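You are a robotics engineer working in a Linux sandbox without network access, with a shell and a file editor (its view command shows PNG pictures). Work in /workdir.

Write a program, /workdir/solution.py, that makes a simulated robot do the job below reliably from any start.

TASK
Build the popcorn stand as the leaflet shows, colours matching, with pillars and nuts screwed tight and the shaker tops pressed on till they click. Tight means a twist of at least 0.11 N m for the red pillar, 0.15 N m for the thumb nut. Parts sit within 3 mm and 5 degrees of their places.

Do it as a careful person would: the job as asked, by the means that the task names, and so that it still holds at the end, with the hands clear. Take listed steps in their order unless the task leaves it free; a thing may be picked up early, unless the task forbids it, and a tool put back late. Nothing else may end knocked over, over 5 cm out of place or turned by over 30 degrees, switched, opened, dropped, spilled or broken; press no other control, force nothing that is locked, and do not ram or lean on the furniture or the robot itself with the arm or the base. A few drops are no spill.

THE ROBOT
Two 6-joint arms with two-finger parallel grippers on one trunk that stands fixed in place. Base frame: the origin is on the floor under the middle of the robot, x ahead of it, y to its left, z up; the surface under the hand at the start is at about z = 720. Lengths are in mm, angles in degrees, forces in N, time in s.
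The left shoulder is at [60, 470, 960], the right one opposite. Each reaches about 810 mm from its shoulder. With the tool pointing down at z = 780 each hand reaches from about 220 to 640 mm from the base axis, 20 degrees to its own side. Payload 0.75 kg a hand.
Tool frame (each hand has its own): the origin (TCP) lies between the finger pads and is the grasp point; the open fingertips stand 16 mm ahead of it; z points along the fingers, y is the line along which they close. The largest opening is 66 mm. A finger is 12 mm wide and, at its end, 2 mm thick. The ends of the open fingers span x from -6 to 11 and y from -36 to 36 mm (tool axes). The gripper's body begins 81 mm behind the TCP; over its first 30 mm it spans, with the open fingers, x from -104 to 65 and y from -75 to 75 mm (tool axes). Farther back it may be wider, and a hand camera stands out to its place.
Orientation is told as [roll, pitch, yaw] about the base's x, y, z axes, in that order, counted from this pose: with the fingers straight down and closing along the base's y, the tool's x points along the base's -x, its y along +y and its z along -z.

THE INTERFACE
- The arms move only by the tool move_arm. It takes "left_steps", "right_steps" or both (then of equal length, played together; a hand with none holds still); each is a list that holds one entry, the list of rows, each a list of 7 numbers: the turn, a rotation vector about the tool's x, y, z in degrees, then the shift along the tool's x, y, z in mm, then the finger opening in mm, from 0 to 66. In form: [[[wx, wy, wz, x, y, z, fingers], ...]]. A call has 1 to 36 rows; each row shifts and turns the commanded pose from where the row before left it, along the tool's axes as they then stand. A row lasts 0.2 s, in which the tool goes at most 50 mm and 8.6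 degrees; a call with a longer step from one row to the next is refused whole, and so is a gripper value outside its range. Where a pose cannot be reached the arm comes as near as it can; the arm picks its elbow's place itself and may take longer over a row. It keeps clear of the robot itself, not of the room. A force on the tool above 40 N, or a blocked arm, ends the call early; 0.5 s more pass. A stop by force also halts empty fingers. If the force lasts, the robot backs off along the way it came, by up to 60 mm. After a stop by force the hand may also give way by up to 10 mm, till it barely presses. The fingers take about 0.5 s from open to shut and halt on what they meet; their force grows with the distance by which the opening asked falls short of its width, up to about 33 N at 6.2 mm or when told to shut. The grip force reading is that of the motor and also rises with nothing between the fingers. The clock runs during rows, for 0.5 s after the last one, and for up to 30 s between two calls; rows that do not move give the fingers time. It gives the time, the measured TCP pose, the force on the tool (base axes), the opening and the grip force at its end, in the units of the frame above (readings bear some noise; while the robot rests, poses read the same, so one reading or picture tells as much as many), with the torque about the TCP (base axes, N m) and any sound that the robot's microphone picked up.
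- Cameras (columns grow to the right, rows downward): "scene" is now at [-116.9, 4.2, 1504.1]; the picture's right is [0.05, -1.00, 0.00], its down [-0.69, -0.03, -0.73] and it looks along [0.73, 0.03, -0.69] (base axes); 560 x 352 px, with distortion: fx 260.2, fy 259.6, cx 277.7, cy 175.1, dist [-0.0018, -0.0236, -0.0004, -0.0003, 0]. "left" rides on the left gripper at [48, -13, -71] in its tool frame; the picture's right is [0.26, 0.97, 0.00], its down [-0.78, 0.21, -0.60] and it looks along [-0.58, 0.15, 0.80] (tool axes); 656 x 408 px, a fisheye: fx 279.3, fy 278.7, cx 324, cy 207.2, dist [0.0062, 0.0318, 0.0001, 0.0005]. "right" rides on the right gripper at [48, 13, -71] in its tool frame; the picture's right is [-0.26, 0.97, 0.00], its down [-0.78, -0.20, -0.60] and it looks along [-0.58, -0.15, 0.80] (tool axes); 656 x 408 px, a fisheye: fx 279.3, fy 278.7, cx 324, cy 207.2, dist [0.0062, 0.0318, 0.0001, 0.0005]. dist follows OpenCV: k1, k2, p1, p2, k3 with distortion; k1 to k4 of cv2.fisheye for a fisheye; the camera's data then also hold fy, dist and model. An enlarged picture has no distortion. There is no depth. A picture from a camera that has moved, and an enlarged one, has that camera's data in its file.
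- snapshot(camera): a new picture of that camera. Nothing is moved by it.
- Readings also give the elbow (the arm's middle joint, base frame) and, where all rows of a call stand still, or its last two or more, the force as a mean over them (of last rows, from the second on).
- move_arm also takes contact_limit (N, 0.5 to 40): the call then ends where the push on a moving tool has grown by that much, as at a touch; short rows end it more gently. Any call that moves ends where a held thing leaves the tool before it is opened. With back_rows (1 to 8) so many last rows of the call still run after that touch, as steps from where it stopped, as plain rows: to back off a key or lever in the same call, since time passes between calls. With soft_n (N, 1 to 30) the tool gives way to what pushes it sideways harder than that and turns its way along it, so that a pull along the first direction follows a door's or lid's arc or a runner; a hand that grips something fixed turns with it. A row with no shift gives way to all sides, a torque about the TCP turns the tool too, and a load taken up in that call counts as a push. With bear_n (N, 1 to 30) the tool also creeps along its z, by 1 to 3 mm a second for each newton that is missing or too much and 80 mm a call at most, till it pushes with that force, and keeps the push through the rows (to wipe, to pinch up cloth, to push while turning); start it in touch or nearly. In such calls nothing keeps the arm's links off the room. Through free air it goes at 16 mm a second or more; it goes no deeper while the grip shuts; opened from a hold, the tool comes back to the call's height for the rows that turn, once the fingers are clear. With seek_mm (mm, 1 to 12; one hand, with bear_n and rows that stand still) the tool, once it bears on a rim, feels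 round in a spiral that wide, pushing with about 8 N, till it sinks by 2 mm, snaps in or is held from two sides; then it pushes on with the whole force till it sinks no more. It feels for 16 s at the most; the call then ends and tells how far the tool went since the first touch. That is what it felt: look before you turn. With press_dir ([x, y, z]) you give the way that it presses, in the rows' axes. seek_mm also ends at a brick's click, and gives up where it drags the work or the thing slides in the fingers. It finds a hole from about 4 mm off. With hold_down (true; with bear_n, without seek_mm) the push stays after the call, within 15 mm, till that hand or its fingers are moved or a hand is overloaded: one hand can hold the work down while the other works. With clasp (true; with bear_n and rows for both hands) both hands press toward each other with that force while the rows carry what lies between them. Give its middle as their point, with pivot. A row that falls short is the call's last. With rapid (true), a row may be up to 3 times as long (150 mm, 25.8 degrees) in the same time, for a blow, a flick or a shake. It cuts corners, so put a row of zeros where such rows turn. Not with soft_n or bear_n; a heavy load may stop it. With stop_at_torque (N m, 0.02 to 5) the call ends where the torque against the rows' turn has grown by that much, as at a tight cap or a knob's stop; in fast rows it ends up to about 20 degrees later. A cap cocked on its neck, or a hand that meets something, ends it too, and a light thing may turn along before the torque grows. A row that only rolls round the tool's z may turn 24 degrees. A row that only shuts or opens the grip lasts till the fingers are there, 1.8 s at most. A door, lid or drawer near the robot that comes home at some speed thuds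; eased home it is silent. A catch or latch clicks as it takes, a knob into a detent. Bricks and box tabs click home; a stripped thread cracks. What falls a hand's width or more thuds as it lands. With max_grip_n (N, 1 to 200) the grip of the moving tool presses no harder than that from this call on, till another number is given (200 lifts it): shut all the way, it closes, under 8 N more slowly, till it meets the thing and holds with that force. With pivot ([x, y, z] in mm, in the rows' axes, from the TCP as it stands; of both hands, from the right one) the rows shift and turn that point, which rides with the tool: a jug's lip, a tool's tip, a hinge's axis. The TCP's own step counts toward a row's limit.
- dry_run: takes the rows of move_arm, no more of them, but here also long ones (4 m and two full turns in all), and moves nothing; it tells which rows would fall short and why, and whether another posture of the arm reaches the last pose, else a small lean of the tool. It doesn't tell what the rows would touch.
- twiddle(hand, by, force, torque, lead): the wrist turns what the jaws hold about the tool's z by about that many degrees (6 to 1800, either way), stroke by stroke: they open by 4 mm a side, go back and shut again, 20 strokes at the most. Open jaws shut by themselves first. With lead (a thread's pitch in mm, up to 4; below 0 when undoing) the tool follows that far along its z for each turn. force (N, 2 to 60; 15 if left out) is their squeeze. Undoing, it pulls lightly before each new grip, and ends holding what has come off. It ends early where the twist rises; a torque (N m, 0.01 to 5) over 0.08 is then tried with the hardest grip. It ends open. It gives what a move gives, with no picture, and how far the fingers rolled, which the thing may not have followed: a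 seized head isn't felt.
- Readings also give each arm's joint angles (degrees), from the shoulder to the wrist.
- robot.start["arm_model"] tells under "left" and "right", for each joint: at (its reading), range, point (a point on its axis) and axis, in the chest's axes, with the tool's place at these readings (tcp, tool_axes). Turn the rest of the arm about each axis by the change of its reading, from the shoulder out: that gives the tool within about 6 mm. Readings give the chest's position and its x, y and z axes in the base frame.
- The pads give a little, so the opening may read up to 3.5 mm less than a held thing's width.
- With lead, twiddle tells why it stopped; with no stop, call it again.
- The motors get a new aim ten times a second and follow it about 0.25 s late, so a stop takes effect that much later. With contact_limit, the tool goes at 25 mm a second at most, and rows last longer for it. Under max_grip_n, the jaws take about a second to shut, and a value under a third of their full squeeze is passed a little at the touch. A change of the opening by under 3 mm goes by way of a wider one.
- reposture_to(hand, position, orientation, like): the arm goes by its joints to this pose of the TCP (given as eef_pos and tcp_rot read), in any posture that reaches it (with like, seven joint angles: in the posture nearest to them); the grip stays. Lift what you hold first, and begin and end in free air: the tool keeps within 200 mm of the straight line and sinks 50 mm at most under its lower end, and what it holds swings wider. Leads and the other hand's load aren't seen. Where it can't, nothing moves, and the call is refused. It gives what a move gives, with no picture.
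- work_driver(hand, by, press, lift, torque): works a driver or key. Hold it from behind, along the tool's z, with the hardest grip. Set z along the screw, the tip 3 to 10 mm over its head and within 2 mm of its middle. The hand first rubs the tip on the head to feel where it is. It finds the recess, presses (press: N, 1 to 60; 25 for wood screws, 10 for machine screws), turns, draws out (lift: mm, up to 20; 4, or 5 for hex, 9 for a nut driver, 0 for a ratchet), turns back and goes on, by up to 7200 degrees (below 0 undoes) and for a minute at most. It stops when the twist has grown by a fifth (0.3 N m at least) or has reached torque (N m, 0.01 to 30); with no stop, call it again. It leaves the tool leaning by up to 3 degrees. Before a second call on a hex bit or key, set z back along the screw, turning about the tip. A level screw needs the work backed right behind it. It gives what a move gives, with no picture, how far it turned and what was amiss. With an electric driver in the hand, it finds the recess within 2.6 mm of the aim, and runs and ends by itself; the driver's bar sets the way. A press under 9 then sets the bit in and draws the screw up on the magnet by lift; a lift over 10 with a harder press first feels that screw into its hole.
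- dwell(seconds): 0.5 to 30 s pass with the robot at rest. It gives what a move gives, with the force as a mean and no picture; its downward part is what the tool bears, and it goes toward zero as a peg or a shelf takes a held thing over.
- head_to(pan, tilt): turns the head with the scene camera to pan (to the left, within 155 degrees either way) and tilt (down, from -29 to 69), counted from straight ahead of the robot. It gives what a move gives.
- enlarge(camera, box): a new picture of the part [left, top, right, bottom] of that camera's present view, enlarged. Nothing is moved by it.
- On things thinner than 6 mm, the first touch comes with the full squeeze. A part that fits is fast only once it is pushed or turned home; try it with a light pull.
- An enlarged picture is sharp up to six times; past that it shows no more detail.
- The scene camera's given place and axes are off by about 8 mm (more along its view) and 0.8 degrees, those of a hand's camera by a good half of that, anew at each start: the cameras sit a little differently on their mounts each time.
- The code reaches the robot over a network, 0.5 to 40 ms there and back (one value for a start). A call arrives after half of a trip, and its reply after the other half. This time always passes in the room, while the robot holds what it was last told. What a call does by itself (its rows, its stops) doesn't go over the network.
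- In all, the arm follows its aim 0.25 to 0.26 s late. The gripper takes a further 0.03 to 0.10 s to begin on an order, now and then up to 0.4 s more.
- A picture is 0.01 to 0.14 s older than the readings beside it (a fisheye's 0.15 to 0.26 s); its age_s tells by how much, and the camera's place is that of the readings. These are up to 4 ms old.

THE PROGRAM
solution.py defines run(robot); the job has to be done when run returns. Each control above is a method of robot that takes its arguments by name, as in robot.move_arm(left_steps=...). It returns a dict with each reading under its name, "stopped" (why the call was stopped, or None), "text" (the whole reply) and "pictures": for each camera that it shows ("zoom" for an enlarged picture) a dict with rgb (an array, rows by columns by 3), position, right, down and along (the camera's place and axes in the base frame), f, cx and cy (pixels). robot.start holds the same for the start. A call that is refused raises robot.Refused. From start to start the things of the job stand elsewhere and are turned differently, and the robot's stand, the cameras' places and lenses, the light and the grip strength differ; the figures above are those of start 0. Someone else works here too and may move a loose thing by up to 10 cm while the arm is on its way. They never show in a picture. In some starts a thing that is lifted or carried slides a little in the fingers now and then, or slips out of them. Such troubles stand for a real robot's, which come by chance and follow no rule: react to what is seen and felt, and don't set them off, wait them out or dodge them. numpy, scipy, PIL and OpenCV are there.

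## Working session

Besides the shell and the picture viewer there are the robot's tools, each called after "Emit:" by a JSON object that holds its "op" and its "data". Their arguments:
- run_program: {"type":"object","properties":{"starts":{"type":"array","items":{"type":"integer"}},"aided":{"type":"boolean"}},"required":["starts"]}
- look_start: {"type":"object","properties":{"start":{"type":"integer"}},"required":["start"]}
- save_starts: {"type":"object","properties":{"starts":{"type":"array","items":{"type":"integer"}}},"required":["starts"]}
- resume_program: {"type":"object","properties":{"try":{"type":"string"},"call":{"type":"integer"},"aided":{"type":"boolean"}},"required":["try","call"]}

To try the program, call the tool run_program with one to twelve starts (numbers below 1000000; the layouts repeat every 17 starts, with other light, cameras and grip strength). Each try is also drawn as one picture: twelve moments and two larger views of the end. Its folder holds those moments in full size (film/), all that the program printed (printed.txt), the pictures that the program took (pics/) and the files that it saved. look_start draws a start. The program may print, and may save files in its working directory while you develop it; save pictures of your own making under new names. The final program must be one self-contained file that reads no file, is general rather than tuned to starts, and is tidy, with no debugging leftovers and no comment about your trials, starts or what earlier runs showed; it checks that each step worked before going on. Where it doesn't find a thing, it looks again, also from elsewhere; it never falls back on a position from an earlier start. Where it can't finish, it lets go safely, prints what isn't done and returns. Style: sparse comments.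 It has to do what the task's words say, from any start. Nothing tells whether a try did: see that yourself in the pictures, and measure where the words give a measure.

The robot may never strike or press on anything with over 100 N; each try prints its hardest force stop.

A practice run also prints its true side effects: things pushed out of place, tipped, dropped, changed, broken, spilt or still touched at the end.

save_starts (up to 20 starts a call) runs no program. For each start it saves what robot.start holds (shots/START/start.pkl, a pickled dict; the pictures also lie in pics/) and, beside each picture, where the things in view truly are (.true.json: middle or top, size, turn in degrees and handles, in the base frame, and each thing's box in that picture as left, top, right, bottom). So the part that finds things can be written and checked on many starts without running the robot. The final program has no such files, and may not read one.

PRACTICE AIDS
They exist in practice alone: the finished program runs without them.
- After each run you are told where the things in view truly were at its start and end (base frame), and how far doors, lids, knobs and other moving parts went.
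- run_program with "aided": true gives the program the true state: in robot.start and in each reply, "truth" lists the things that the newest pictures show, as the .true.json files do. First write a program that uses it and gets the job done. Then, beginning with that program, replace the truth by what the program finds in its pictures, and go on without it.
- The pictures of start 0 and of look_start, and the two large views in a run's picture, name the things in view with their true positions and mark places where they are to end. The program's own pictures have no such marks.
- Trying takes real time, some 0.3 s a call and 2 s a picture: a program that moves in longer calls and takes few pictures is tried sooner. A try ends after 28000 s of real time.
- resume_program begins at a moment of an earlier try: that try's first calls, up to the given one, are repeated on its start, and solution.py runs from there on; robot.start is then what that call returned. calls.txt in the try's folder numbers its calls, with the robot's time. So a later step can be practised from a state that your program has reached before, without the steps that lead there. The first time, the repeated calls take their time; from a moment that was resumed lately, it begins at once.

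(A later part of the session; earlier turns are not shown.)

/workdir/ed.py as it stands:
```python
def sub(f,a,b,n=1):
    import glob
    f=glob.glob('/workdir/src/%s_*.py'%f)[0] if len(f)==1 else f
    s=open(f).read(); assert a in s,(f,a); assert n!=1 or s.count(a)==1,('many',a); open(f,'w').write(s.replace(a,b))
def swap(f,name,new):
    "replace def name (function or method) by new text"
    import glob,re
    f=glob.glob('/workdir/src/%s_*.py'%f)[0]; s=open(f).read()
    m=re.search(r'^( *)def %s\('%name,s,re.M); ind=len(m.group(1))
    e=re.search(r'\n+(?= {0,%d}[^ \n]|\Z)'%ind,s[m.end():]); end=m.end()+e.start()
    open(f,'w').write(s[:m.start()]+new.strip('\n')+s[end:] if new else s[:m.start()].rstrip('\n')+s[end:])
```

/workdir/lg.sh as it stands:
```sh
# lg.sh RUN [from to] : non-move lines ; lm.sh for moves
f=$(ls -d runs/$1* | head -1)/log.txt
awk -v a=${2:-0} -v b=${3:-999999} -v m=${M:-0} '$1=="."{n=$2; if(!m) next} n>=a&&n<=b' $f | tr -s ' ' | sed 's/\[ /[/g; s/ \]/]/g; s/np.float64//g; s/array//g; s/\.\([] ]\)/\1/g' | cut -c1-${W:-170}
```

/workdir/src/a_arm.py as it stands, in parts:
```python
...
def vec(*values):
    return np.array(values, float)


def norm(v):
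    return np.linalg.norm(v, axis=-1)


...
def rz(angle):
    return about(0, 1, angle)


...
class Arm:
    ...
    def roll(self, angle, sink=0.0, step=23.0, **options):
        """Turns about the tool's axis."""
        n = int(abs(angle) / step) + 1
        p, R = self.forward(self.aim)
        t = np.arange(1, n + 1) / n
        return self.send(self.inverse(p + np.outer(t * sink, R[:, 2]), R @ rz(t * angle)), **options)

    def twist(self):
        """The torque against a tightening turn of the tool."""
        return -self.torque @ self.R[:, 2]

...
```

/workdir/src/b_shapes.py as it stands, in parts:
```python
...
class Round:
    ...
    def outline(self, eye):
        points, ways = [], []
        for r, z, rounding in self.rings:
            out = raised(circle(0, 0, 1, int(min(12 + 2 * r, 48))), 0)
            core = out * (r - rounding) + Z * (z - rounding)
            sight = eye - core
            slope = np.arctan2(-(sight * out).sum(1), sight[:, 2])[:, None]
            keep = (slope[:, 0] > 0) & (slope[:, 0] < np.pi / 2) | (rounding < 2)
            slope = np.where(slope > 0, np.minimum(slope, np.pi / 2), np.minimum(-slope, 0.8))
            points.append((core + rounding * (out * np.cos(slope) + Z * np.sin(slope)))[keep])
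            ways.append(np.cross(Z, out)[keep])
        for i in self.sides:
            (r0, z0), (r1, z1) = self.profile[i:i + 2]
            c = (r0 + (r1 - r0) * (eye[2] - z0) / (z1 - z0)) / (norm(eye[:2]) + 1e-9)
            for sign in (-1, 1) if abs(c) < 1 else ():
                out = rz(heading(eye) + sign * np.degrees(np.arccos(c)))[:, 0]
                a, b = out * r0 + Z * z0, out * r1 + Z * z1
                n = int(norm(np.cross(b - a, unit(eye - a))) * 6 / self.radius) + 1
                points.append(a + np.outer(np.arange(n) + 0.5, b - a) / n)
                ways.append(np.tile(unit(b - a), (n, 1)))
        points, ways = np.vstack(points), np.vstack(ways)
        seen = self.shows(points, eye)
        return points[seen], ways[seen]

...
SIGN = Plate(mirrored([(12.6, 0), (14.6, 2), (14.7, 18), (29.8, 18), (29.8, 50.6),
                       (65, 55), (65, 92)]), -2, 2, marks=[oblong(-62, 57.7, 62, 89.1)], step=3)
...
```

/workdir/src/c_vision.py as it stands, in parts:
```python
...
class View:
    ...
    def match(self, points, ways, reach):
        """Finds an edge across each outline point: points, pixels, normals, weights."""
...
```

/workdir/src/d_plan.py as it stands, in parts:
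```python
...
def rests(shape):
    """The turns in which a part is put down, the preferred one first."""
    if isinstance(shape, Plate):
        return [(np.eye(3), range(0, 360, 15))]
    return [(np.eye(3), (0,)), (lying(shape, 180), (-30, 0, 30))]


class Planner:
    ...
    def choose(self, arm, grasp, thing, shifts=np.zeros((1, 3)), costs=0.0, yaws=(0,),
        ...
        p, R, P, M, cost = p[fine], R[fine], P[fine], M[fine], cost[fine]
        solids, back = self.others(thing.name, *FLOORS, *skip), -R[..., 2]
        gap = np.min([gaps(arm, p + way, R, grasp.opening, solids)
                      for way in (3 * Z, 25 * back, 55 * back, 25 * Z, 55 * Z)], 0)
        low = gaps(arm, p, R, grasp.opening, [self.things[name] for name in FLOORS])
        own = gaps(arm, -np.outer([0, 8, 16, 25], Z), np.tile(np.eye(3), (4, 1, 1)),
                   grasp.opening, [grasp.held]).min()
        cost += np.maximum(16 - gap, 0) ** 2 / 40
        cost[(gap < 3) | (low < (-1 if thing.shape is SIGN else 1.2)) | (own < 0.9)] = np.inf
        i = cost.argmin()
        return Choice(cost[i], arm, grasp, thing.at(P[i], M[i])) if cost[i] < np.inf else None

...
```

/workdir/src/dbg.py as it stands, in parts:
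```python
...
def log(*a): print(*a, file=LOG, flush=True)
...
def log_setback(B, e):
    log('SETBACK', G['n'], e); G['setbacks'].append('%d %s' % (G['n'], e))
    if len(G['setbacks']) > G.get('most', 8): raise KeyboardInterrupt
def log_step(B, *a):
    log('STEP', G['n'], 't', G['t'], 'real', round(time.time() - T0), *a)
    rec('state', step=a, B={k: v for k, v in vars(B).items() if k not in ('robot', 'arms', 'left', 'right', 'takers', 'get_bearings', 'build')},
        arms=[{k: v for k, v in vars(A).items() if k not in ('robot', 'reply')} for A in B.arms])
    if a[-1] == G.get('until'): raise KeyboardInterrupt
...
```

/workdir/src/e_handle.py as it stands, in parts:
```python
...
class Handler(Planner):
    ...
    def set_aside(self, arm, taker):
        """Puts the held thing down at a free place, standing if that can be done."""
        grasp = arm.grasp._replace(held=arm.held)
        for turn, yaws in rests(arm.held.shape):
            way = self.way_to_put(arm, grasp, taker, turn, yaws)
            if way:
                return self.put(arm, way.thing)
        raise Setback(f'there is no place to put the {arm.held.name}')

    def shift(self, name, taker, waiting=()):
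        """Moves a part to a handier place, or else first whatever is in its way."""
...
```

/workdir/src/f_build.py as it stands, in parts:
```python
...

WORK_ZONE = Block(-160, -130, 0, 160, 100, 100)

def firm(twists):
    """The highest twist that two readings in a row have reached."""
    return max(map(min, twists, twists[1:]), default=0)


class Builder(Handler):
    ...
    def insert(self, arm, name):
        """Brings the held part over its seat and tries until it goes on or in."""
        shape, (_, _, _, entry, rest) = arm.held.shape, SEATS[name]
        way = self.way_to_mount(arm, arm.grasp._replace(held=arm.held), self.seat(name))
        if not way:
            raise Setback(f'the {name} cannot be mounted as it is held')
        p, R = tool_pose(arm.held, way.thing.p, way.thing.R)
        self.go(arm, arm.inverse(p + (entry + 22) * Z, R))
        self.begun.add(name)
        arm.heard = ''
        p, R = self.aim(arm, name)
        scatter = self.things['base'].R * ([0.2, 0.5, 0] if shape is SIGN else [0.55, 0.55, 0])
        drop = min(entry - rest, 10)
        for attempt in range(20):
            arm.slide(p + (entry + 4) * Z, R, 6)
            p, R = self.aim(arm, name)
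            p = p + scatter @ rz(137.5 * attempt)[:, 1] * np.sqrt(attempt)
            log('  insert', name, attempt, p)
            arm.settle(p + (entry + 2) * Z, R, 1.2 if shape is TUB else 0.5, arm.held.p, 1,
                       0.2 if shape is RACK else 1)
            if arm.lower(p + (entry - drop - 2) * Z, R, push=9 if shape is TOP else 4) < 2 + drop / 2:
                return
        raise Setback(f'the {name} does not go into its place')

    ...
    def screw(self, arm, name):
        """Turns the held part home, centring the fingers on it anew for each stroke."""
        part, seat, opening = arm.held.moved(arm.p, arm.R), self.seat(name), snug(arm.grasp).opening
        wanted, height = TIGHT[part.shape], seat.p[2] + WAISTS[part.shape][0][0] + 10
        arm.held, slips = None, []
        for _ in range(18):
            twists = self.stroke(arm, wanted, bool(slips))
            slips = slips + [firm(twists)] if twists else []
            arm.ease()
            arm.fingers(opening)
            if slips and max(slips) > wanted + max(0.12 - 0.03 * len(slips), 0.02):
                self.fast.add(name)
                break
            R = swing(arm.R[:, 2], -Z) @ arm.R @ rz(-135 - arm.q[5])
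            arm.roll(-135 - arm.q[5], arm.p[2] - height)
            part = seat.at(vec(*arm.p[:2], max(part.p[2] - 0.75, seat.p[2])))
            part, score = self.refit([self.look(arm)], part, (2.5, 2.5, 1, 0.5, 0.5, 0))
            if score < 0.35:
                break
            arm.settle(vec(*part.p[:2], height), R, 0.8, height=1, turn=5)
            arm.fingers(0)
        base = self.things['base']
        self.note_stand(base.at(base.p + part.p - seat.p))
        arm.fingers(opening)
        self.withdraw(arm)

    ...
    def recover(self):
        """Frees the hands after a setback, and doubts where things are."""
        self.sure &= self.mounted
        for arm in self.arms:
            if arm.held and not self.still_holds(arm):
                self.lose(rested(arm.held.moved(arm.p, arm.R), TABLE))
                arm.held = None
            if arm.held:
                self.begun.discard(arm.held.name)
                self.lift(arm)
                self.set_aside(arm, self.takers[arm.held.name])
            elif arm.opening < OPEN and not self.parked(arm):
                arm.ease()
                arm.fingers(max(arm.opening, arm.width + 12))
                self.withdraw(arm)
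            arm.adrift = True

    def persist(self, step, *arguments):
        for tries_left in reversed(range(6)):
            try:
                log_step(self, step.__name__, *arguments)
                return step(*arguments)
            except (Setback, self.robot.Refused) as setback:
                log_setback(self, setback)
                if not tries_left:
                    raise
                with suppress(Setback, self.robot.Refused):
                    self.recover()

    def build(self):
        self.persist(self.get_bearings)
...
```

View /workdir/v/a.png

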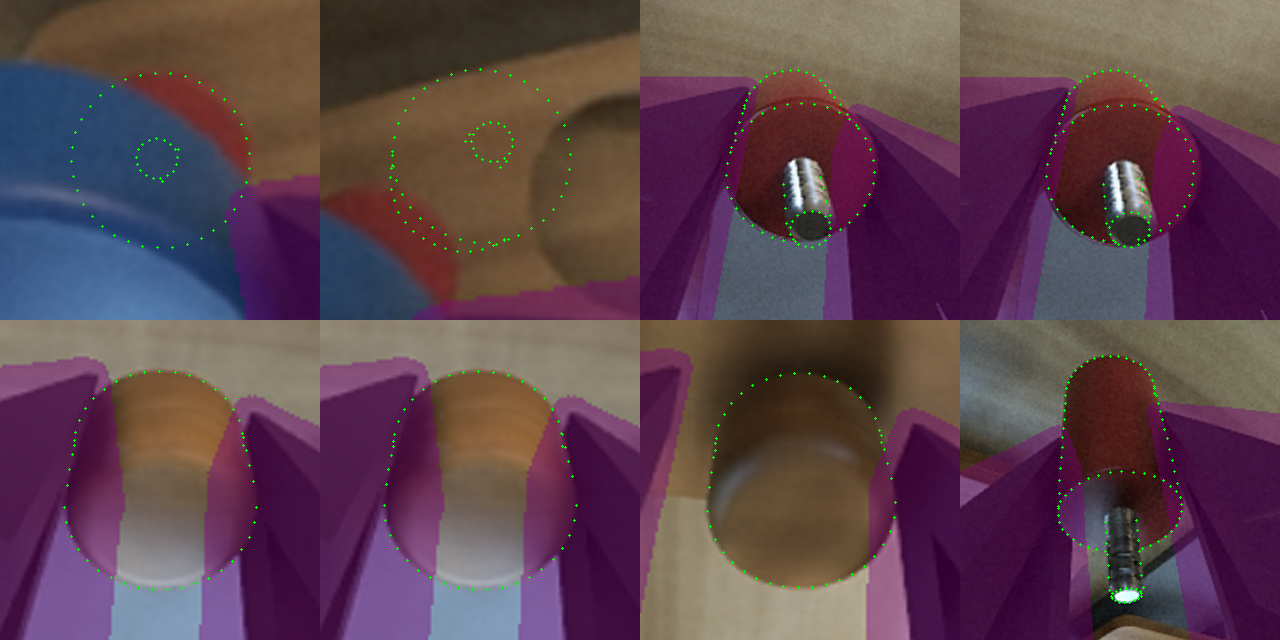

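```bash
cd /workdir && export OMP_NUM_THREADS=1 OPENBLAS_NUM_THREADS=1 && python - <<'E'
from ed import *
swap('f','persist','''
    def persist(self, step, *arguments):
        for attempt in range(ATTEMPTS):
            try:
                if attempt:
                    self.recover()
                log_step(self, step.__name__, *arguments)
                return step(*arguments)
            except (Setback, self.robot.Refused) as setback:
                log_setback(self, setback)
                if attempt == ATTEMPTS - 1:
                    raise
''')
sub('f',"WORK_ZONE = ","ATTEMPTS = 7\nWORK_ZONE = ")
sub('d',"""        cost[(gap < 3) | (low < (-1 if thing.shape is SIGN else 1.2)) | (own < 0.9)] = np.inf
""","""        if arm.held:
            cost[(gap < 1) | (low < -6)] = np.inf
        else:
            cost[(gap < 3) | (low < (-1 if thing.shape is SIGN else 1.2)) | (own < 0.9)] = np.inf
""")
sub('e',"for turn, yaws in rests(arm.held.shape):","for turn, yaws in [*rests(arm.held.shape), (arm.R @ arm.held.R, range(0, 360, 30))]:")
sub('b',"int(min(12 + 2 * r, 48))","int(min(max(12 + 2 * r, 450 * r / norm(eye)), 64))")
E
cat > sm.py <<'E'
"""sm.py RUN : one line per step"""
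import sys,glob,re
for d in sorted(glob.glob('runs/%s*'%sys.argv[1])):
    print('==',d); cur=None; out=[]
    for l in open(d+'/log.txt'):
        w=l.split()
        if not w: continue
        if w[0]=='STEP': cur=['%s %s@%s'%(' '.join(w[7:]) or w[6],w[1],w[3].split('.')[0])]; out.append(cur)
        elif w[0]=='insert':
            if cur[-1].startswith('peck'): cur.pop()
            cur.append('peck%d'%(1+int(re.search(r' (\d+) \[',l).group(1))))
        elif w[0]=='shift': cur.append('shift(%s)'%re.match(r'\s*shift ([a-z ]*?) (\(|None)',l).group(1)+'!'*('None' in l))
        elif w[0]=='drag': cur.append('drag')
        elif w[0]=='stroke':
            v=re.findall(r'-?\d\.\d*',l)
            if v: cur.append('T'+v[-1]+'/%d'%len(v))
        elif w[0]=='spot':
            s=float(re.search(r' (\d\.\d\d) ',l).group(1)); e=re.search(r'ERR \[(.*?)\]',l); e=max(abs(float(x)) for x in e.group(1).split()) if e else -1
            if (s<.5 or e>14) and sum(c.startswith('?') for c in cur)<4: cur.append('?%s:%s %.2f e%d'%(w[1],re.match(r'\s*spot \d+ ([a-z ]*)',l).group(1).strip(),s,e))
        elif w[0]=='on':
            n=re.findall(r'-?\d+\.\d*(?:e-?\d+)?',l); cur.append('seat %s z%.0f a%.1f'%(n[0],float(n[3]),float(n[4])))
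        elif w[0]=='SETBACK': cur.append('**'+' '.join(w[1:])[:70])
        elif w[0]=='END': out.append([l.strip()])
        elif w[0]=='.' and 'stopped' in l and 'torque grew' not in l: cur.append('stop'+w[1])
        elif 'Error' in l: cur.append(l.strip())
    print(' | '.join(' '.join(c) for c in out))
E
python sm.py 034; python build.py dev most=3
```

```text
== runs/034_start10
get_bearings 0@0 | place_base 79@121 shift(red top) shift(right nut) **128 there is no place to put the right nut | place_base 129@207 drag drag | left pillar 174@257 peck1 T0.21/2 seat 0.79 z-1 a0.3 | right pillar 278@385 shift(right pillar) peck1 T0.05/7 T0.1/16 T0.26/2 seat 0.73 z-1 a0.7 | rack 445@570 ?450:left nut 0.36 e2 peck1 seat 0.84 z-1 a0.5 | left nut 489@612 peck1 T0.27/3 seat 0.81 z-0 a1.7 | right nut 603@763 ?611:right nut 0.43 e78 ?623:right nut 0.62 e58 ?626:right nut 0.26 e59 ?631:right nut 0.33 e359 **692 the right nut is nowhere to be seen | right nut 695@908 ?706:right nut 0.49 e122 ?721:right nut 0.35 e5 ?726:right nut 0.31 e359 ?729:right nut 0.19 e359 **794 the right nut is nowhere to be seen | right nut 797@1060 ?808:right nut 0.45 e115 ?823:right nut 0.28 e5 ?828:right nut 0.33 e359 ?831:right nut 0.15 e359 **885 the right nut is nowhere to be seen | right nut 888@1209 ?898:right nut 0.44 e43 ?914:right nut 0.31 e5 ?919:right nut 0.33 e359 ?922:right nut 0.15 e359 **979 the right nut is nowhere to be seen | right nut 979@1354 ?989:right nut 0.45 e113 ?1004:right nut 0.20 e26 ?1010:right nut 0.34 e359 ?1013:right nut 0.20 e359 **1074 the right nut is nowhere to be seen | END 1074 1505.5 1506
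== runs/034_start13
get_bearings 0@0 ?80:yellow shaker 0.40 e6 | place_base 80@124 shift(left nut) shift(blue shaker) shift(right pillar) shift(right nut) **177 there is no place to put the right nut | place_base 178@280 drag drag | left pillar 222@328 peck1 T0.28/2 seat 0.83 z-0 a0.6 | right pillar 320@450 peck1 T-0.04/7 T0.11/16 T0.09/7 T0.05/16 T0.21/3 seat 0.79 z-0 a0.7 | rack 493@625 peck9 seat 0.82 z-0 a0.5 | left nut 630@733 peck1 T0.04/5 T0.29/6 seat 0.84 z-0 a1.1 | right nut 767@900 ?775:right nut 0.45 e50 ?787:right nut 0.40 e529 ?790:right nut 0.26 e521 ?794:right nut 0.09 e539 **852 the right nut is nowhere to be seen | right nut 855@1039 ?868:right nut 0.61 e113 ?880:right nut 0.41 e529 ?884:right nut 0.23 e522 ?888:right nut 0.15 e538 **945 the right nut is nowhere to be seen | right nut 948@1187 ?960:right nut 0.61 e81 ?972:right nut 0.46 e36 ?975:right nut 0.33 e36 ?979:right nut 0.27 e522 **1048 the right nut is nowhere to be seen | right nut 1051@1350 ?1061:right nut 0.52 e43 ?1073:right nut 0.43 e528 ?1077:right nut 0.23 e501 ?1082:right nut 0.29 e522 **1151 the right nut is nowhere to be seen | right nut 1151@1509 ?1162:right nut 0.43 e22 ?1174:right nut 0.47 e36 ?1177:right nut 0.35 e14 ?1183:right nut 0.25 e542 **1252 the right nut is nowhere to be seen | END 1252 1673.2 1667
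== runs/034_start2
get_bearings 0@0 ?76:blue shaker 0.73 e19 | place_base 76@124 shift(red top) shift(red shaker) shift(blue top) **146 there is no place to put the blue top | place_base 147@249 drag | left pillar 175@296 peck1 T0.22/3 seat 0.77 z-1 a0.1 | right pillar 264@412 shift(right pillar) ?295:right pillar 0.30 e3 ?301:right pillar 0.10 e22 ?316:right pillar 0.10 e22 ?321:right pillar 0.15 e281 **376 the right pillar is nowhere to be seen | right pillar 377@540 ?387:right pillar 0.29 e2 ?403:right pillar 0.17 e3 ?409:right pillar 0.13 e305 ?412:right pillar 0.15 e288 **463 the right pillar is nowhere to be seen | right pillar 464@638 ?473:right pillar 0.19 e2 ?489:right pillar 0.13 e20 ?494:right pillar 0.21 e305 ?497:right pillar 0.18 e289 **548 the right pillar is nowhere to be seen | right pillar 549@735 ?559:right pillar 0.11 e4 ?574:right pillar 0.18 e19 ?579:right pillar 0.11 e282 ?582:right pillar 0.06 e296 **636 the right pillar is nowhere to be seen | right pillar 637@836 ?646:right pillar 0.12 e5 ?661:right pillar 0.19 e2 ?667:right pillar 0.11 e282 ?671:right pillar 0.14 e290 **722 the right pillar is nowhere to be seen | END 722 932.2 1001
1967 lines
```

```bash
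cd /workdir; W=130 bash lg.sh 034_start13 330 492 | grep -e stroke -e screw; M=1 W=110 bash lg.sh 034_start13 330 492 | grep -B1 -A3 "stopped" | head -24; W=130 bash lg.sh 034_start13 505 630 | grep -e "check_hold" -e insert -e sight | head -30
```

```text
 stroke []
 fit 357 screw right pillar 0.79 d [-1.5 -0.5 -0.1] r [0 0.1 0] ERR [-4.6 -1.1 -0.3] tilt 0
 stroke [0.12 0.1 0.07 0.12 0.12 0.03 -0.04]
 fit 374 screw right pillar 0.82 d [-0 1.5 -0] r [0.1 0.2 0] ERR [-4.9 -0.9 -1.1] tilt 0
 stroke [0.08 0.1 0.08 0.13 0.09 0.1 0.08 0.07 0.08 0.08 0.06 0.11 0.11 0.1 0.08 0.11]
 fit 399 screw right pillar 0.84 d [-0.5 -2.5 0.4] r [-0 0.1 0] ERR [-5.3 -0.8 -0.4] tilt 0
 fit 413 screw right pillar 0.83 d [-0.2 -1.3 0.8] r [-0 0 -0] ERR [-5.3 -1.1 -0.4] tilt 0
 stroke [0.1 -0.01 -0.01 -0.04 0.09 0.05 0.09]
 fit 432 screw right pillar 0.82 d [-0.9 -0.1 -0.2] r [0.1 0.2 0] ERR [-4.2 -1 -0.3] tilt 0
 stroke [0.11 0.1 0.02 0.02 0.08 0.11 -0.07 0.1 0.09 -0.05 0.08 0.12 0.09 0.06 0.11 0.05]
 fit 456 screw right pillar 0.82 d [0.1 -1.6 0.4] r [-0 0.1 0] ERR [-4.6 -0.3 -0.3] tilt 0
 fit 469 screw right pillar 0.83 d [0.7 -1 0.2] r [-0 0.1 0] ERR [-5 -0.7 -0.6] tilt 0
 stroke []
 fit 480 screw right pillar 0.83 d [-1 1.3 -0.5] r [-0 0.2 0] ERR [-4.9 -0.9 -1.2] tilt 0
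 stroke [0.19 0.26 0.21]
 fit 513 check_hold rack 0.79 d [0.1 0.1 0.1] r [0.1 -0.5 0.6] ERR [-1.4 -0.2 -0] tilt 0 yaw 0.3
 fit 513 check_hold rack 0.80 d [0.1 0.2 0.1] r [0.1 -0.5 0.6] ERR [-1.4 -0.2 -0] tilt 0 yaw 0.3
 fit 516 check_hold rack 0.85 d [0.6 0.2 -0] r [-0 0.2 -0.5] ERR [-2.6 1 0.5] tilt 1 yaw -0.8
 fit 516 sight base 0.94 d [-0.5 0.2 0.3] r [-0 -0.1 -0.1] ERR [-2.7 0.5 -0.2] tilt 0 yaw -0.0
 fit 519 check_hold rack 0.88 d [0.6 0.2 0] r [0 0.2 -0.4] ERR [-2.5 0.8 0.4] tilt 0 yaw -0.8
 fit 519 sight base 0.95 d [-0.1 -0.2 0.5] r [-0.1 -0 0.1] ERR [-2.7 0.3 -0] tilt 0 yaw 0.0
 insert rack 0 [335.53 -9.77 800.91]
 fit 530 check_hold rack 0.88 d [0.6 0.2 -0.1] r [0.3 0.2 -0.4] ERR [-2.3 0.8 0.3] tilt 0 yaw 0.1
 fit 530 sight base 0.94 d [0.2 0.1 0.6] r [-0 -0.1 -0] ERR [-2.5 0.3 0.1] tilt 0 yaw 0.0
 insert rack 1 [335.34 -9.37 801.01]
 fit 542 check_hold rack 0.86 d [0.6 0.3 -0.2] r [0.3 0.2 -0.3] ERR [-2.7 0.6 0.9] tilt 0 yaw 0.0
 fit 542 sight base 0.94 d [-0.1 0.3 0.5] r [-0 -0.1 -0.1] ERR [-2.6 0.6 -0] tilt 0 yaw -0.0
 insert rack 2 [335.74 -10.31 800.96]
 fit 552 check_hold rack 0.86 d [0.7 0.3 -0.2] r [0.5 0.2 -0.2] ERR [-2.6 0.3 0.5] tilt 0 yaw -0.1
 fit 552 sight base 0.94 d [0.1 -0.1 0.5] r [-0.1 -0 0] ERR [-2.5 0.4 0] tilt 0 yaw -0.0
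 insert rack 3 [336.39 -8.81 800.85]
 fit 564 check_hold rack 0.86 d [0.7 0.3 -0.3] r [0.8 0.2 -0.3] ERR [-2.6 0.1 0.5] tilt 0 yaw -0.2
 fit 564 sight base 0.94 d [-0.1 -0.1 0.4] r [-0 -0.1 0] ERR [-2.6 0.3 -0.1] tilt 0 yaw -0.0
 insert rack 4 [334.54 -9.84 800.66]
 fit 575 check_hold rack 0.87 d [0.7 0.3 -0.3] r [0.8 0.2 -0.3] ERR [-1.8 1.1 -0.2] tilt 0 yaw 0.0
 fit 575 sight base 0.93 d [0.2 0 0.4] r [-0 -0.1 0] ERR [-2.4 0.3 -0.1] tilt 0 yaw -0.0
 insert rack 5 [336.81 -10.38 800.68]
 fit 588 check_hold rack 0.87 d [0.8 0.3 -0.5] r [1.2 0.2 -0.1] ERR [-2.8 0.7 0.2] tilt 0 yaw -0.1
 fit 588 sight base 0.92 d [-0.1 -0 0.7] r [-0.1 -0.1 -0] ERR [-2.5 0.2 0.2] tilt 0 yaw -0.0
 insert rack 6 [335.43 -8.33 800.87]
 fit 598 check_hold rack 0.86 d [0.7 0.3 -0.5] r [1.3 0.1 -0.2] ERR [-2.2 0.5 0.2] tilt 0 yaw -0.0
 fit 598 sight base 0.94 d [0 0 0.4] r [-0.1 -0.1 0.1] ERR [-2.5 0.2 -0.1] tilt 0 yaw 0.0
 insert rack 7 [335.02 -10.89 800.65]
 fit 611 check_hold rack 0.87 d [0.8 0.3 -0.5] r [1.4 0.2 -0.1] ERR [-2.1 0.4 0.8] tilt 0 yaw 0.1
 fit 611 sight base 0.94 d [0 0 0.6] r [-0.1 -0.1 -0] ERR [-2.4 0.2 0.1] tilt 0 yaw -0.0
```

```bash
cd /workdir && export OMP_NUM_THREADS=1 OPENBLAS_NUM_THREADS=1 && python - <<'E'
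from ed import *
swap('f','stroke','''
    def stroke(self, arm, wanted, idle, stiff):
        """Turns the part once; gives the twists felt in the small steps after it grew stiff."""
        turn, twists = 135 - arm.q[5], []
        if not stiff and turn > 10:
            stiff = not arm.roll(turn, turn / 360, 14, stop_at_torque=0.12) or arm.twist() > idle + 0.09
        p, width = arm.p, arm.width
        while stiff and arm.q[5] < 160 and len(twists) < 16 and firm(twists) < wanted + 0.07:
            arm.roll(4)
            twists.append(arm.twist() - idle)
            if len(twists) > 5 and max(twists[-5:]) < 0.05:
                return []
            stiff = norm(arm.p - p) < 2 and arm.width > width - 1.6
        log('  stroke', vec(*twists))
        return twists
''')
sub('f',"""        arm.held, slips = None, []
        for _ in range(18):
            twists = self.stroke(arm, wanted, bool(slips))
""","""        arm.held, slips, idle = None, [], []
        for _ in range(5):
            arm.roll(4)
            idle.append(np.clip(arm.twist(), 0.02, 0.1))
        log('  idle', vec(*idle))
        for _ in range(18):
            twists = self.stroke(arm, wanted, sorted(idle)[-2], bool(slips))
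""")
sub('f',"max(0.12 - 0.03 * len(slips), 0.02)","max(0.09 - 0.02 * len(slips), 0)")
sub('f',"([0.2, 0.5, 0] if shape is SIGN else [0.55, 0.55, 0])","([0.2, 0.4, 0] if shape is SIGN else [0.4, 0.4, 0])")
sub('f',"rz(137.5 * attempt)[:, 1] * np.sqrt(attempt)","rz(68.75 * attempt)[:, 1] * np.sqrt(attempt) * (attempt % 2 == 0)")
sub('f',"for attempt in range(20):","for attempt in range(30):")
E
python build.py dev most=3
```

```text
1971 lines
```

Emit:
{"op": "run_program", "data": {"starts": [2,10,13,14,15,7], "aided": true}}

```text
start 2: the program ran to its end; ended at 1668 s after 1336 calls; force stops 0; side effects: none; picture: runs/035_start2/film.png
truly, at the start (base frame, mm): popcorn stand base middle [531.0, 8.0, 736.0], turned -91.0 degrees; tub rack middle [558.0, 295.0, 749.0], turned -90.0 degrees; popcorn sign middle [658.0, 295.0, 775.0], turned -90.0 degrees; blue striped popcorn tub middle [723.0, -286.0, 763.0], turned -23.0 degrees; salt shaker middle [669.0, -422.0, 762.0], turned -82.0 degrees; yellow striped popcorn tub middle [615.0, -294.0, 772.0], turned -12.0 degrees; cheese shaker middle [564.0, -493.0, 753.0], turned 172.0 degrees; red striped popcorn tub middle [304.0, -330.0, 763.0], turned -135.0 degrees; chilli shaker middle [314.0, -58.0, 753.0], turned 57.0 degrees; red pillar middle [387.0, 314.0, 751.0], turned 28.0 degrees; thumb nut middle [436.0, 291.0, 739.0], turned -100.0 degrees; red pillar middle [376.0, 182.0, 751.0], turned -166.0 degrees; thumb nut middle [479.0, 481.0, 730.0], turned -145.0 degrees; blue shaker top middle [399.0, 33.0, 728.0], turned 160.0 degrees; yellow shaker top middle [556.0, -191.0, 737.0], turned -133.0 degrees; red shaker top middle [313.0, -194.0, 728.0], turned -95.0 degrees
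truly, at the end (base frame, mm): popcorn stand base middle [305.0, -39.0, 736.0], turned -94.0 degrees; tub rack middle [335.0, -42.0, 788.0], turned -94.0 degrees; popcorn sign middle [369.0, -44.0, 820.0], turned -94.0 degrees; blue striped popcorn tub middle [333.0, 24.0, 783.0], turned 179.0 degrees; salt shaker middle [257.0, 31.0, 765.0], turned -100.0 degrees; yellow striped popcorn tub middle [327.0, -41.0, 783.0], turned 36.0 degrees; cheese shaker middle [564.0, -493.0, 753.0], turned 172.0 degrees; red striped popcorn tub middle [321.0, -109.0, 783.0], turned -73.0 degrees; chilli shaker middle [487.0, -265.0, 762.0], turned 27.0 degrees; red pillar middle [336.0, 78.0, 771.0], turned 85.0 degrees; thumb nut middle [319.0, -160.0, 802.0], turned -50.0 degrees; thumb nut middle [336.0, 78.0, 802.0], turned -108.0 degrees; blue shaker top middle [561.0, -386.0, 737.0], turned 110.0 degrees; yellow shaker top middle [556.0, -191.0, 737.0], turned -133.0 degrees; red shaker top middle [441.0, -370.0, 737.0], turned -124.0 degrees; grey parts board middle [549.0, 296.0, 733.0], turned -90.0 degrees
t 1668.0 ['1102 the stand is no longer where it was', '1142 the stand is no longer where it was', '1264 the blue shaker is not in its place', '1336 the blue shaker is not in its place']

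start 10: the program ran to its end; ended at 1038 s after 787 calls; force stops 0; side effects: none; picture: runs/035_start10/film.png
truly, at the start (base frame, mm): popcorn stand base middle [557.0, -3.0, 736.0], turned -90.0 degrees; tub rack middle [558.0, 295.0, 749.0], turned -90.0 degrees; popcorn sign middle [658.0, 295.0, 775.0], turned -90.0 degrees; blue striped popcorn tub middle [475.0, -190.0, 772.0], turned -74.0 degrees; salt shaker middle [738.0, -484.0, 753.0], turned -66.0 degrees; yellow striped popcorn tub middle [426.0, -296.0, 772.0], turned -161.0 degrees; cheese shaker middle [607.0, -374.0, 762.0], turned -94.0 degrees; red striped popcorn tub middle [763.0, -291.0, 763.0], turned 78.0 degrees; chilli shaker middle [631.0, -176.0, 762.0], turned 11.0 degrees; red pillar middle [364.0, 216.0, 751.0], turned 116.0 degrees; thumb nut middle [356.0, 95.0, 730.0], turned 16.0 degrees; red pillar middle [465.0, 270.0, 760.0], turned -97.0 degrees; thumb nut middle [463.0, 348.0, 739.0], turned 89.0 degrees; blue shaker top middle [561.0, -447.0, 733.0], turned 44.0 degrees; yellow shaker top middle [338.0, -367.0, 728.0], turned 17.0 degrees; red shaker top middle [354.0, -173.0, 728.0], turned 76.0 degrees
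truly, at the end (base frame, mm): popcorn stand base middle [304.0, -32.0, 736.0], turned -92.0 degrees; tub rack middle [334.0, -34.0, 788.0], turned -92.0 degrees; popcorn sign middle [658.0, 295.0, 775.0], turned -90.0 degrees; blue striped popcorn tub middle [475.0, -190.0, 772.0], turned -74.0 degrees; salt shaker middle [738.0, -484.0, 753.0], turned -66.0 degrees; yellow striped popcorn tub middle [426.0, -296.0, 772.0], turned -161.0 degrees; cheese shaker middle [607.0, -374.0, 762.0], turned -94.0 degrees; red striped popcorn tub middle [763.0, -291.0, 763.0], turned 78.0 degrees; chilli shaker middle [631.0, -176.0, 762.0], turned 11.0 degrees; thumb nut middle [322.0, -152.0, 802.0], turned 175.0 degrees; thumb nut middle [331.0, 86.0, 802.0], turned 124.0 degrees; blue shaker top middle [561.0, -447.0, 733.0], turned 44.0 degrees; yellow shaker top middle [338.0, -367.0, 728.0], turned 17.0 degrees; red shaker top middle [464.0, -395.0, 737.0], turned 36.0 degrees; green parts board middle [550.0, -305.0, 724.0], turned -90.0 degrees
t 1037.9 ['447 the rack does not sit right', '755 the right nut does not sit right', '776 the right nut cannot be reached', '787 the right nut cannot be reached']

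start 13: the program ran to its end; ended at 1691 s after 1415 calls; force stops 0; side effects: none; picture: runs/035_start13/film.png
truly, at the start (base frame, mm): popcorn stand base middle [553.0, -9.0, 736.0], turned -82.0 degrees; tub rack middle [558.0, 295.0, 749.0], turned -90.0 degrees; popcorn sign middle [658.0, 295.0, 775.0], turned -90.0 degrees; blue striped popcorn tub middle [702.0, -508.0, 763.0], turned -126.0 degrees; salt shaker middle [381.0, -122.0, 753.0], turned -134.0 degrees; yellow striped popcorn tub middle [308.0, -301.0, 763.0], turned 26.0 degrees; cheese shaker middle [744.0, -361.0, 739.0], turned -90.0 degrees; red striped popcorn tub middle [449.0, -287.0, 772.0], turned 158.0 degrees; chilli shaker middle [760.0, -283.0, 753.0], turned -120.0 degrees; red pillar middle [446.0, 449.0, 751.0], turned 72.0 degrees; thumb nut middle [375.0, 111.0, 730.0], turned 37.0 degrees; red pillar middle [385.0, 58.0, 751.0], turned 136.0 degrees; thumb nut middle [401.0, -14.0, 730.0], turned 149.0 degrees; blue shaker top middle [545.0, -307.0, 737.0], turned 121.0 degrees; yellow shaker top middle [457.0, -495.0, 728.0], turned -179.0 degrees; red shaker top middle [565.0, -517.0, 728.0], turned -51.0 degrees
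truly, at the end (base frame, mm): popcorn stand base middle [304.0, -38.0, 736.0], turned -90.0 degrees; tub rack middle [334.0, -38.0, 788.0], turned -90.0 degrees; popcorn sign middle [367.0, -38.0, 820.0], turned -90.0 degrees; blue striped popcorn tub middle [326.0, 29.0, 783.0], turned -57.0 degrees; salt shaker middle [252.0, 29.0, 765.0], turned -85.0 degrees; yellow striped popcorn tub middle [326.0, -36.0, 783.0], turned -135.0 degrees; cheese shaker middle [251.0, -37.0, 765.0], turned -92.0 degrees; red striped popcorn tub middle [326.0, -102.0, 783.0], turned -171.0 degrees; chilli shaker middle [251.0, -103.0, 765.0], turned 10.0 degrees; red pillar middle [326.0, 81.0, 771.0], turned 131.0 degrees; thumb nut middle [326.0, 81.0, 802.0], turned 136.0 degrees; red pillar middle [326.0, -157.0, 771.0], turned -65.0 degrees; thumb nut middle [326.0, -157.0, 802.0], turned -18.0 degrees; blue shaker top middle [252.0, 29.0, 796.0], turned 172.0 degrees; yellow shaker top middle [251.0, -37.0, 796.0], turned -48.0 degrees; red shaker top middle [251.0, -103.0, 796.0], turned 47.0 degrees
t 1691.4 []

start 14: the program ran to its end; ended at 680 s after 522 calls; force stops 0; side effects: none; picture: runs/035_start14/film.png
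truly, at the start (base frame, mm): popcorn stand base middle [557.0, -3.0, 736.0], turned -85.0 degrees; tub rack middle [558.0, 295.0, 749.0], turned -90.0 degrees; popcorn sign middle [658.0, 295.0, 775.0], turned -90.0 degrees; blue striped popcorn tub middle [789.0, -388.0, 763.0], turned -41.0 degrees; salt shaker middle [641.0, -285.0, 762.0], turned 178.0 degrees; yellow striped popcorn tub middle [632.0, -203.0, 772.0], turned 29.0 degrees; cheese shaker middle [581.0, -482.0, 753.0], turned -157.0 degrees; red striped popcorn tub middle [320.0, -306.0, 763.0], turned -126.0 degrees; chilli shaker middle [456.0, -209.0, 762.0], turned 2.0 degrees; red pillar middle [450.0, 479.0, 751.0], turned -1.0 degrees; thumb nut middle [395.0, 184.0, 730.0], turned -54.0 degrees; red pillar middle [363.0, 300.0, 751.0], turned 64.0 degrees; thumb nut middle [378.0, -37.0, 730.0], turned 7.0 degrees; blue shaker top middle [552.0, -411.0, 737.0], turned -33.0 degrees; yellow shaker top middle [463.0, -490.0, 728.0], turned -113.0 degrees; red shaker top middle [475.0, -313.0, 737.0], turned 103.0 degrees
truly, at the end (base frame, mm): popcorn stand base middle [335.0, -20.0, 736.0], turned -92.0 degrees; tub rack middle [369.0, -21.0, 796.0], turned -90.0 degrees; popcorn sign middle [658.0, 295.0, 775.0], turned -90.0 degrees; blue striped popcorn tub middle [789.0, -388.0, 763.0], turned -41.0 degrees; salt shaker middle [641.0, -285.0, 762.0], turned 178.0 degrees; yellow striped popcorn tub middle [632.0, -203.0, 772.0], turned 29.0 degrees; cheese shaker middle [581.0, -482.0, 753.0], turned -157.0 degrees; red striped popcorn tub middle [320.0, -306.0, 763.0], turned -126.0 degrees; chilli shaker middle [456.0, -209.0, 762.0], turned 2.0 degrees; red pillar middle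 [361.0, 98.0, 771.0], turned -161.0 degrees; thumb nut middle [395.0, 184.0, 730.0], turned -54.0 degrees; red pillar middle [352.0, -140.0, 771.0], turned -49.0 degrees; thumb nut middle [383.0, -392.0, 730.0], turned -45.0 degrees; blue shaker top middle [553.0, -411.0, 737.0], turned -33.0 degrees; yellow shaker top middle [463.0, -490.0, 728.0], turned -113.0 degrees; red shaker top middle [476.0, -313.0, 737.0], turned 103.0 degrees
t 680.1 ['422 the rack does not sit right', '456 the rack does not sit right', '489 the rack does not sit right', '522 the rack does not sit right']

start 15: the program ran to its end; ended at 1309 s after 1038 calls; force stops 0; side effects: none; picture: runs/035_start15/film.png
truly, at the start (base frame, mm): popcorn stand base middle [553.0, -88.0, 736.0], turned -92.0 degrees; tub rack middle [556.0, 200.0, 749.0], turned -90.0 degrees; popcorn sign middle [657.0, 200.0, 775.0], turned -90.0 degrees; blue striped popcorn tub middle [724.0, -584.0, 763.0], turned -104.0 degrees; salt shaker middle [734.0, -407.0, 753.0], turned -23.0 degrees; yellow striped popcorn tub middle [285.0, -332.0, 763.0], turned 44.0 degrees; cheese shaker middle [618.0, -412.0, 762.0], turned 52.0 degrees; red striped popcorn tub middle [365.0, -312.0, 745.0], turned -56.0 degrees; chilli shaker middle [614.0, -286.0, 762.0], turned -30.0 degrees; red pillar middle [393.0, 309.0, 751.0], turned 171.0 degrees; thumb nut middle [419.0, 45.0, 730.0], turned -70.0 degrees; red pillar middle [433.0, 162.0, 760.0], turned -98.0 degrees; thumb nut middle [375.0, 98.0, 730.0], turned 117.0 degrees; blue shaker top middle [393.0, -600.0, 728.0], turned 180.0 degrees; yellow shaker top middle [522.0, -432.0, 737.0], turned -78.0 degrees; red shaker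 top middle [307.0, -112.0, 728.0], turned 86.0 degrees
truly, at the end (base frame, mm): popcorn stand base middle [316.0, -31.0, 736.0], turned -93.0 degrees; tub rack middle [345.0, -33.0, 788.0], turned -93.0 degrees; popcorn sign middle [657.0, 201.0, 775.0], turned -90.0 degrees; blue striped popcorn tub middle [724.0, -584.0, 763.0], turned -104.0 degrees; salt shaker middle [734.0, -407.0, 753.0], turned -23.0 degrees; yellow striped popcorn tub middle [285.0, -332.0, 763.0], turned 44.0 degrees; cheese shaker middle [618.0, -412.0, 762.0], turned 52.0 degrees; red striped popcorn tub middle [365.0, -312.0, 745.0], turned -56.0 degrees; chilli shaker middle [614.0, -286.0, 762.0], turned -30.0 degrees; thumb nut middle [528.0, -502.0, 739.0], turned -118.0 degrees; red pillar middle [331.0, -151.0, 771.0], turned 128.0 degrees; thumb nut middle [345.0, 87.0, 802.0], turned -120.0 degrees; blue shaker top middle [393.0, -600.0, 728.0], turned 180.0 degrees; yellow shaker top middle [522.0, -432.0, 737.0], turned -78.0 degrees; red shaker top middle [500.0, -322.0, 737.0], turned 45.0 degrees; green parts board middle [551.0, -401.0, 724.0], turned -90.0 degrees
t 1309.4 ['754 the right nut is no longer where it was', '852 the right nut is nowhere to be seen', '938 the right nut is nowhere to be seen', '1038 the right nut is nowhere to be seen']

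start 7: the program ran to its end; ended at 1134 s after 1013 calls; force stops 0; side effects: none; picture: runs/035_start7/film.png
truly, at the start (base frame, mm): popcorn stand base middle [537.0, 1.0, 736.0], turned -81.0 degrees; tub rack middle [558.0, 295.0, 749.0], turned -90.0 degrees; popcorn sign middle [658.0, 295.0, 775.0], turned -90.0 degrees; blue striped popcorn tub middle [786.0, -392.0, 763.0], turned 174.0 degrees; salt shaker middle [564.0, -495.0, 739.0], turned -178.0 degrees; yellow striped popcorn tub middle [611.0, -344.0, 772.0], turned -150.0 degrees; cheese shaker middle [420.0, -526.0, 753.0], turned -94.0 degrees; red striped popcorn tub middle [448.0, -248.0, 772.0], turned -129.0 degrees; chilli shaker middle [581.0, -187.0, 762.0], turned -128.0 degrees; red pillar middle [439.0, 468.0, 751.0], turned -133.0 degrees; thumb nut middle [376.0, 90.0, 730.0], turned 2.0 degrees; red pillar middle [478.0, 350.0, 760.0], turned -96.0 degrees; thumb nut middle [391.0, 402.0, 730.0], turned -136.0 degrees; blue shaker top middle [347.0, -428.0, 728.0], turned -11.0 degrees; yellow shaker top middle [349.0, -214.0, 728.0], turned 94.0 degrees; red shaker top middle [323.0, -362.0, 728.0], turned 173.0 degrees
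truly, at the end (base frame, mm): popcorn stand base middle [340.0, -26.0, 736.0], turned -95.0 degrees; tub rack middle [370.0, -28.0, 788.0], turned -95.0 degrees; popcorn sign middle [658.0, 295.0, 775.0], turned -90.0 degrees; blue striped popcorn tub middle [786.0, -392.0, 763.0], turned 174.0 degrees; salt shaker middle [564.0, -495.0, 739.0], turned -178.0 degrees; yellow striped popcorn tub middle [611.0, -344.0, 772.0], turned -150.0 degrees; cheese shaker middle [420.0, -526.0, 753.0], turned -94.0 degrees; red striped popcorn tub middle [448.0, -248.0, 772.0], turned -129.0 degrees; chilli shaker middle [581.0, -187.0, 762.0], turned -128.0 degrees; red pillar middle [372.0, 91.0, 771.0], turned -81.0 degrees; thumb nut middle [284.0, -275.0, 730.0], turned 132.0 degrees; red pillar middle [352.0, -146.0, 771.0], turned 149.0 degrees; thumb nut middle [372.0, 91.0, 802.0], turned -90.0 degrees; blue shaker top middle [347.0, -428.0, 728.0], turned -11.0 degrees; yellow shaker top middle [449.0, -363.0, 737.0], turned 65.0 degrees; red shaker top middle [323.0, -362.0, 728.0], turned 173.0 degrees
t 1134.2 ['840 the left nut is not fast', '897 the left nut is not in its place', '968 the stand is no longer where it was', '1013 the stand is no longer where it was']
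```

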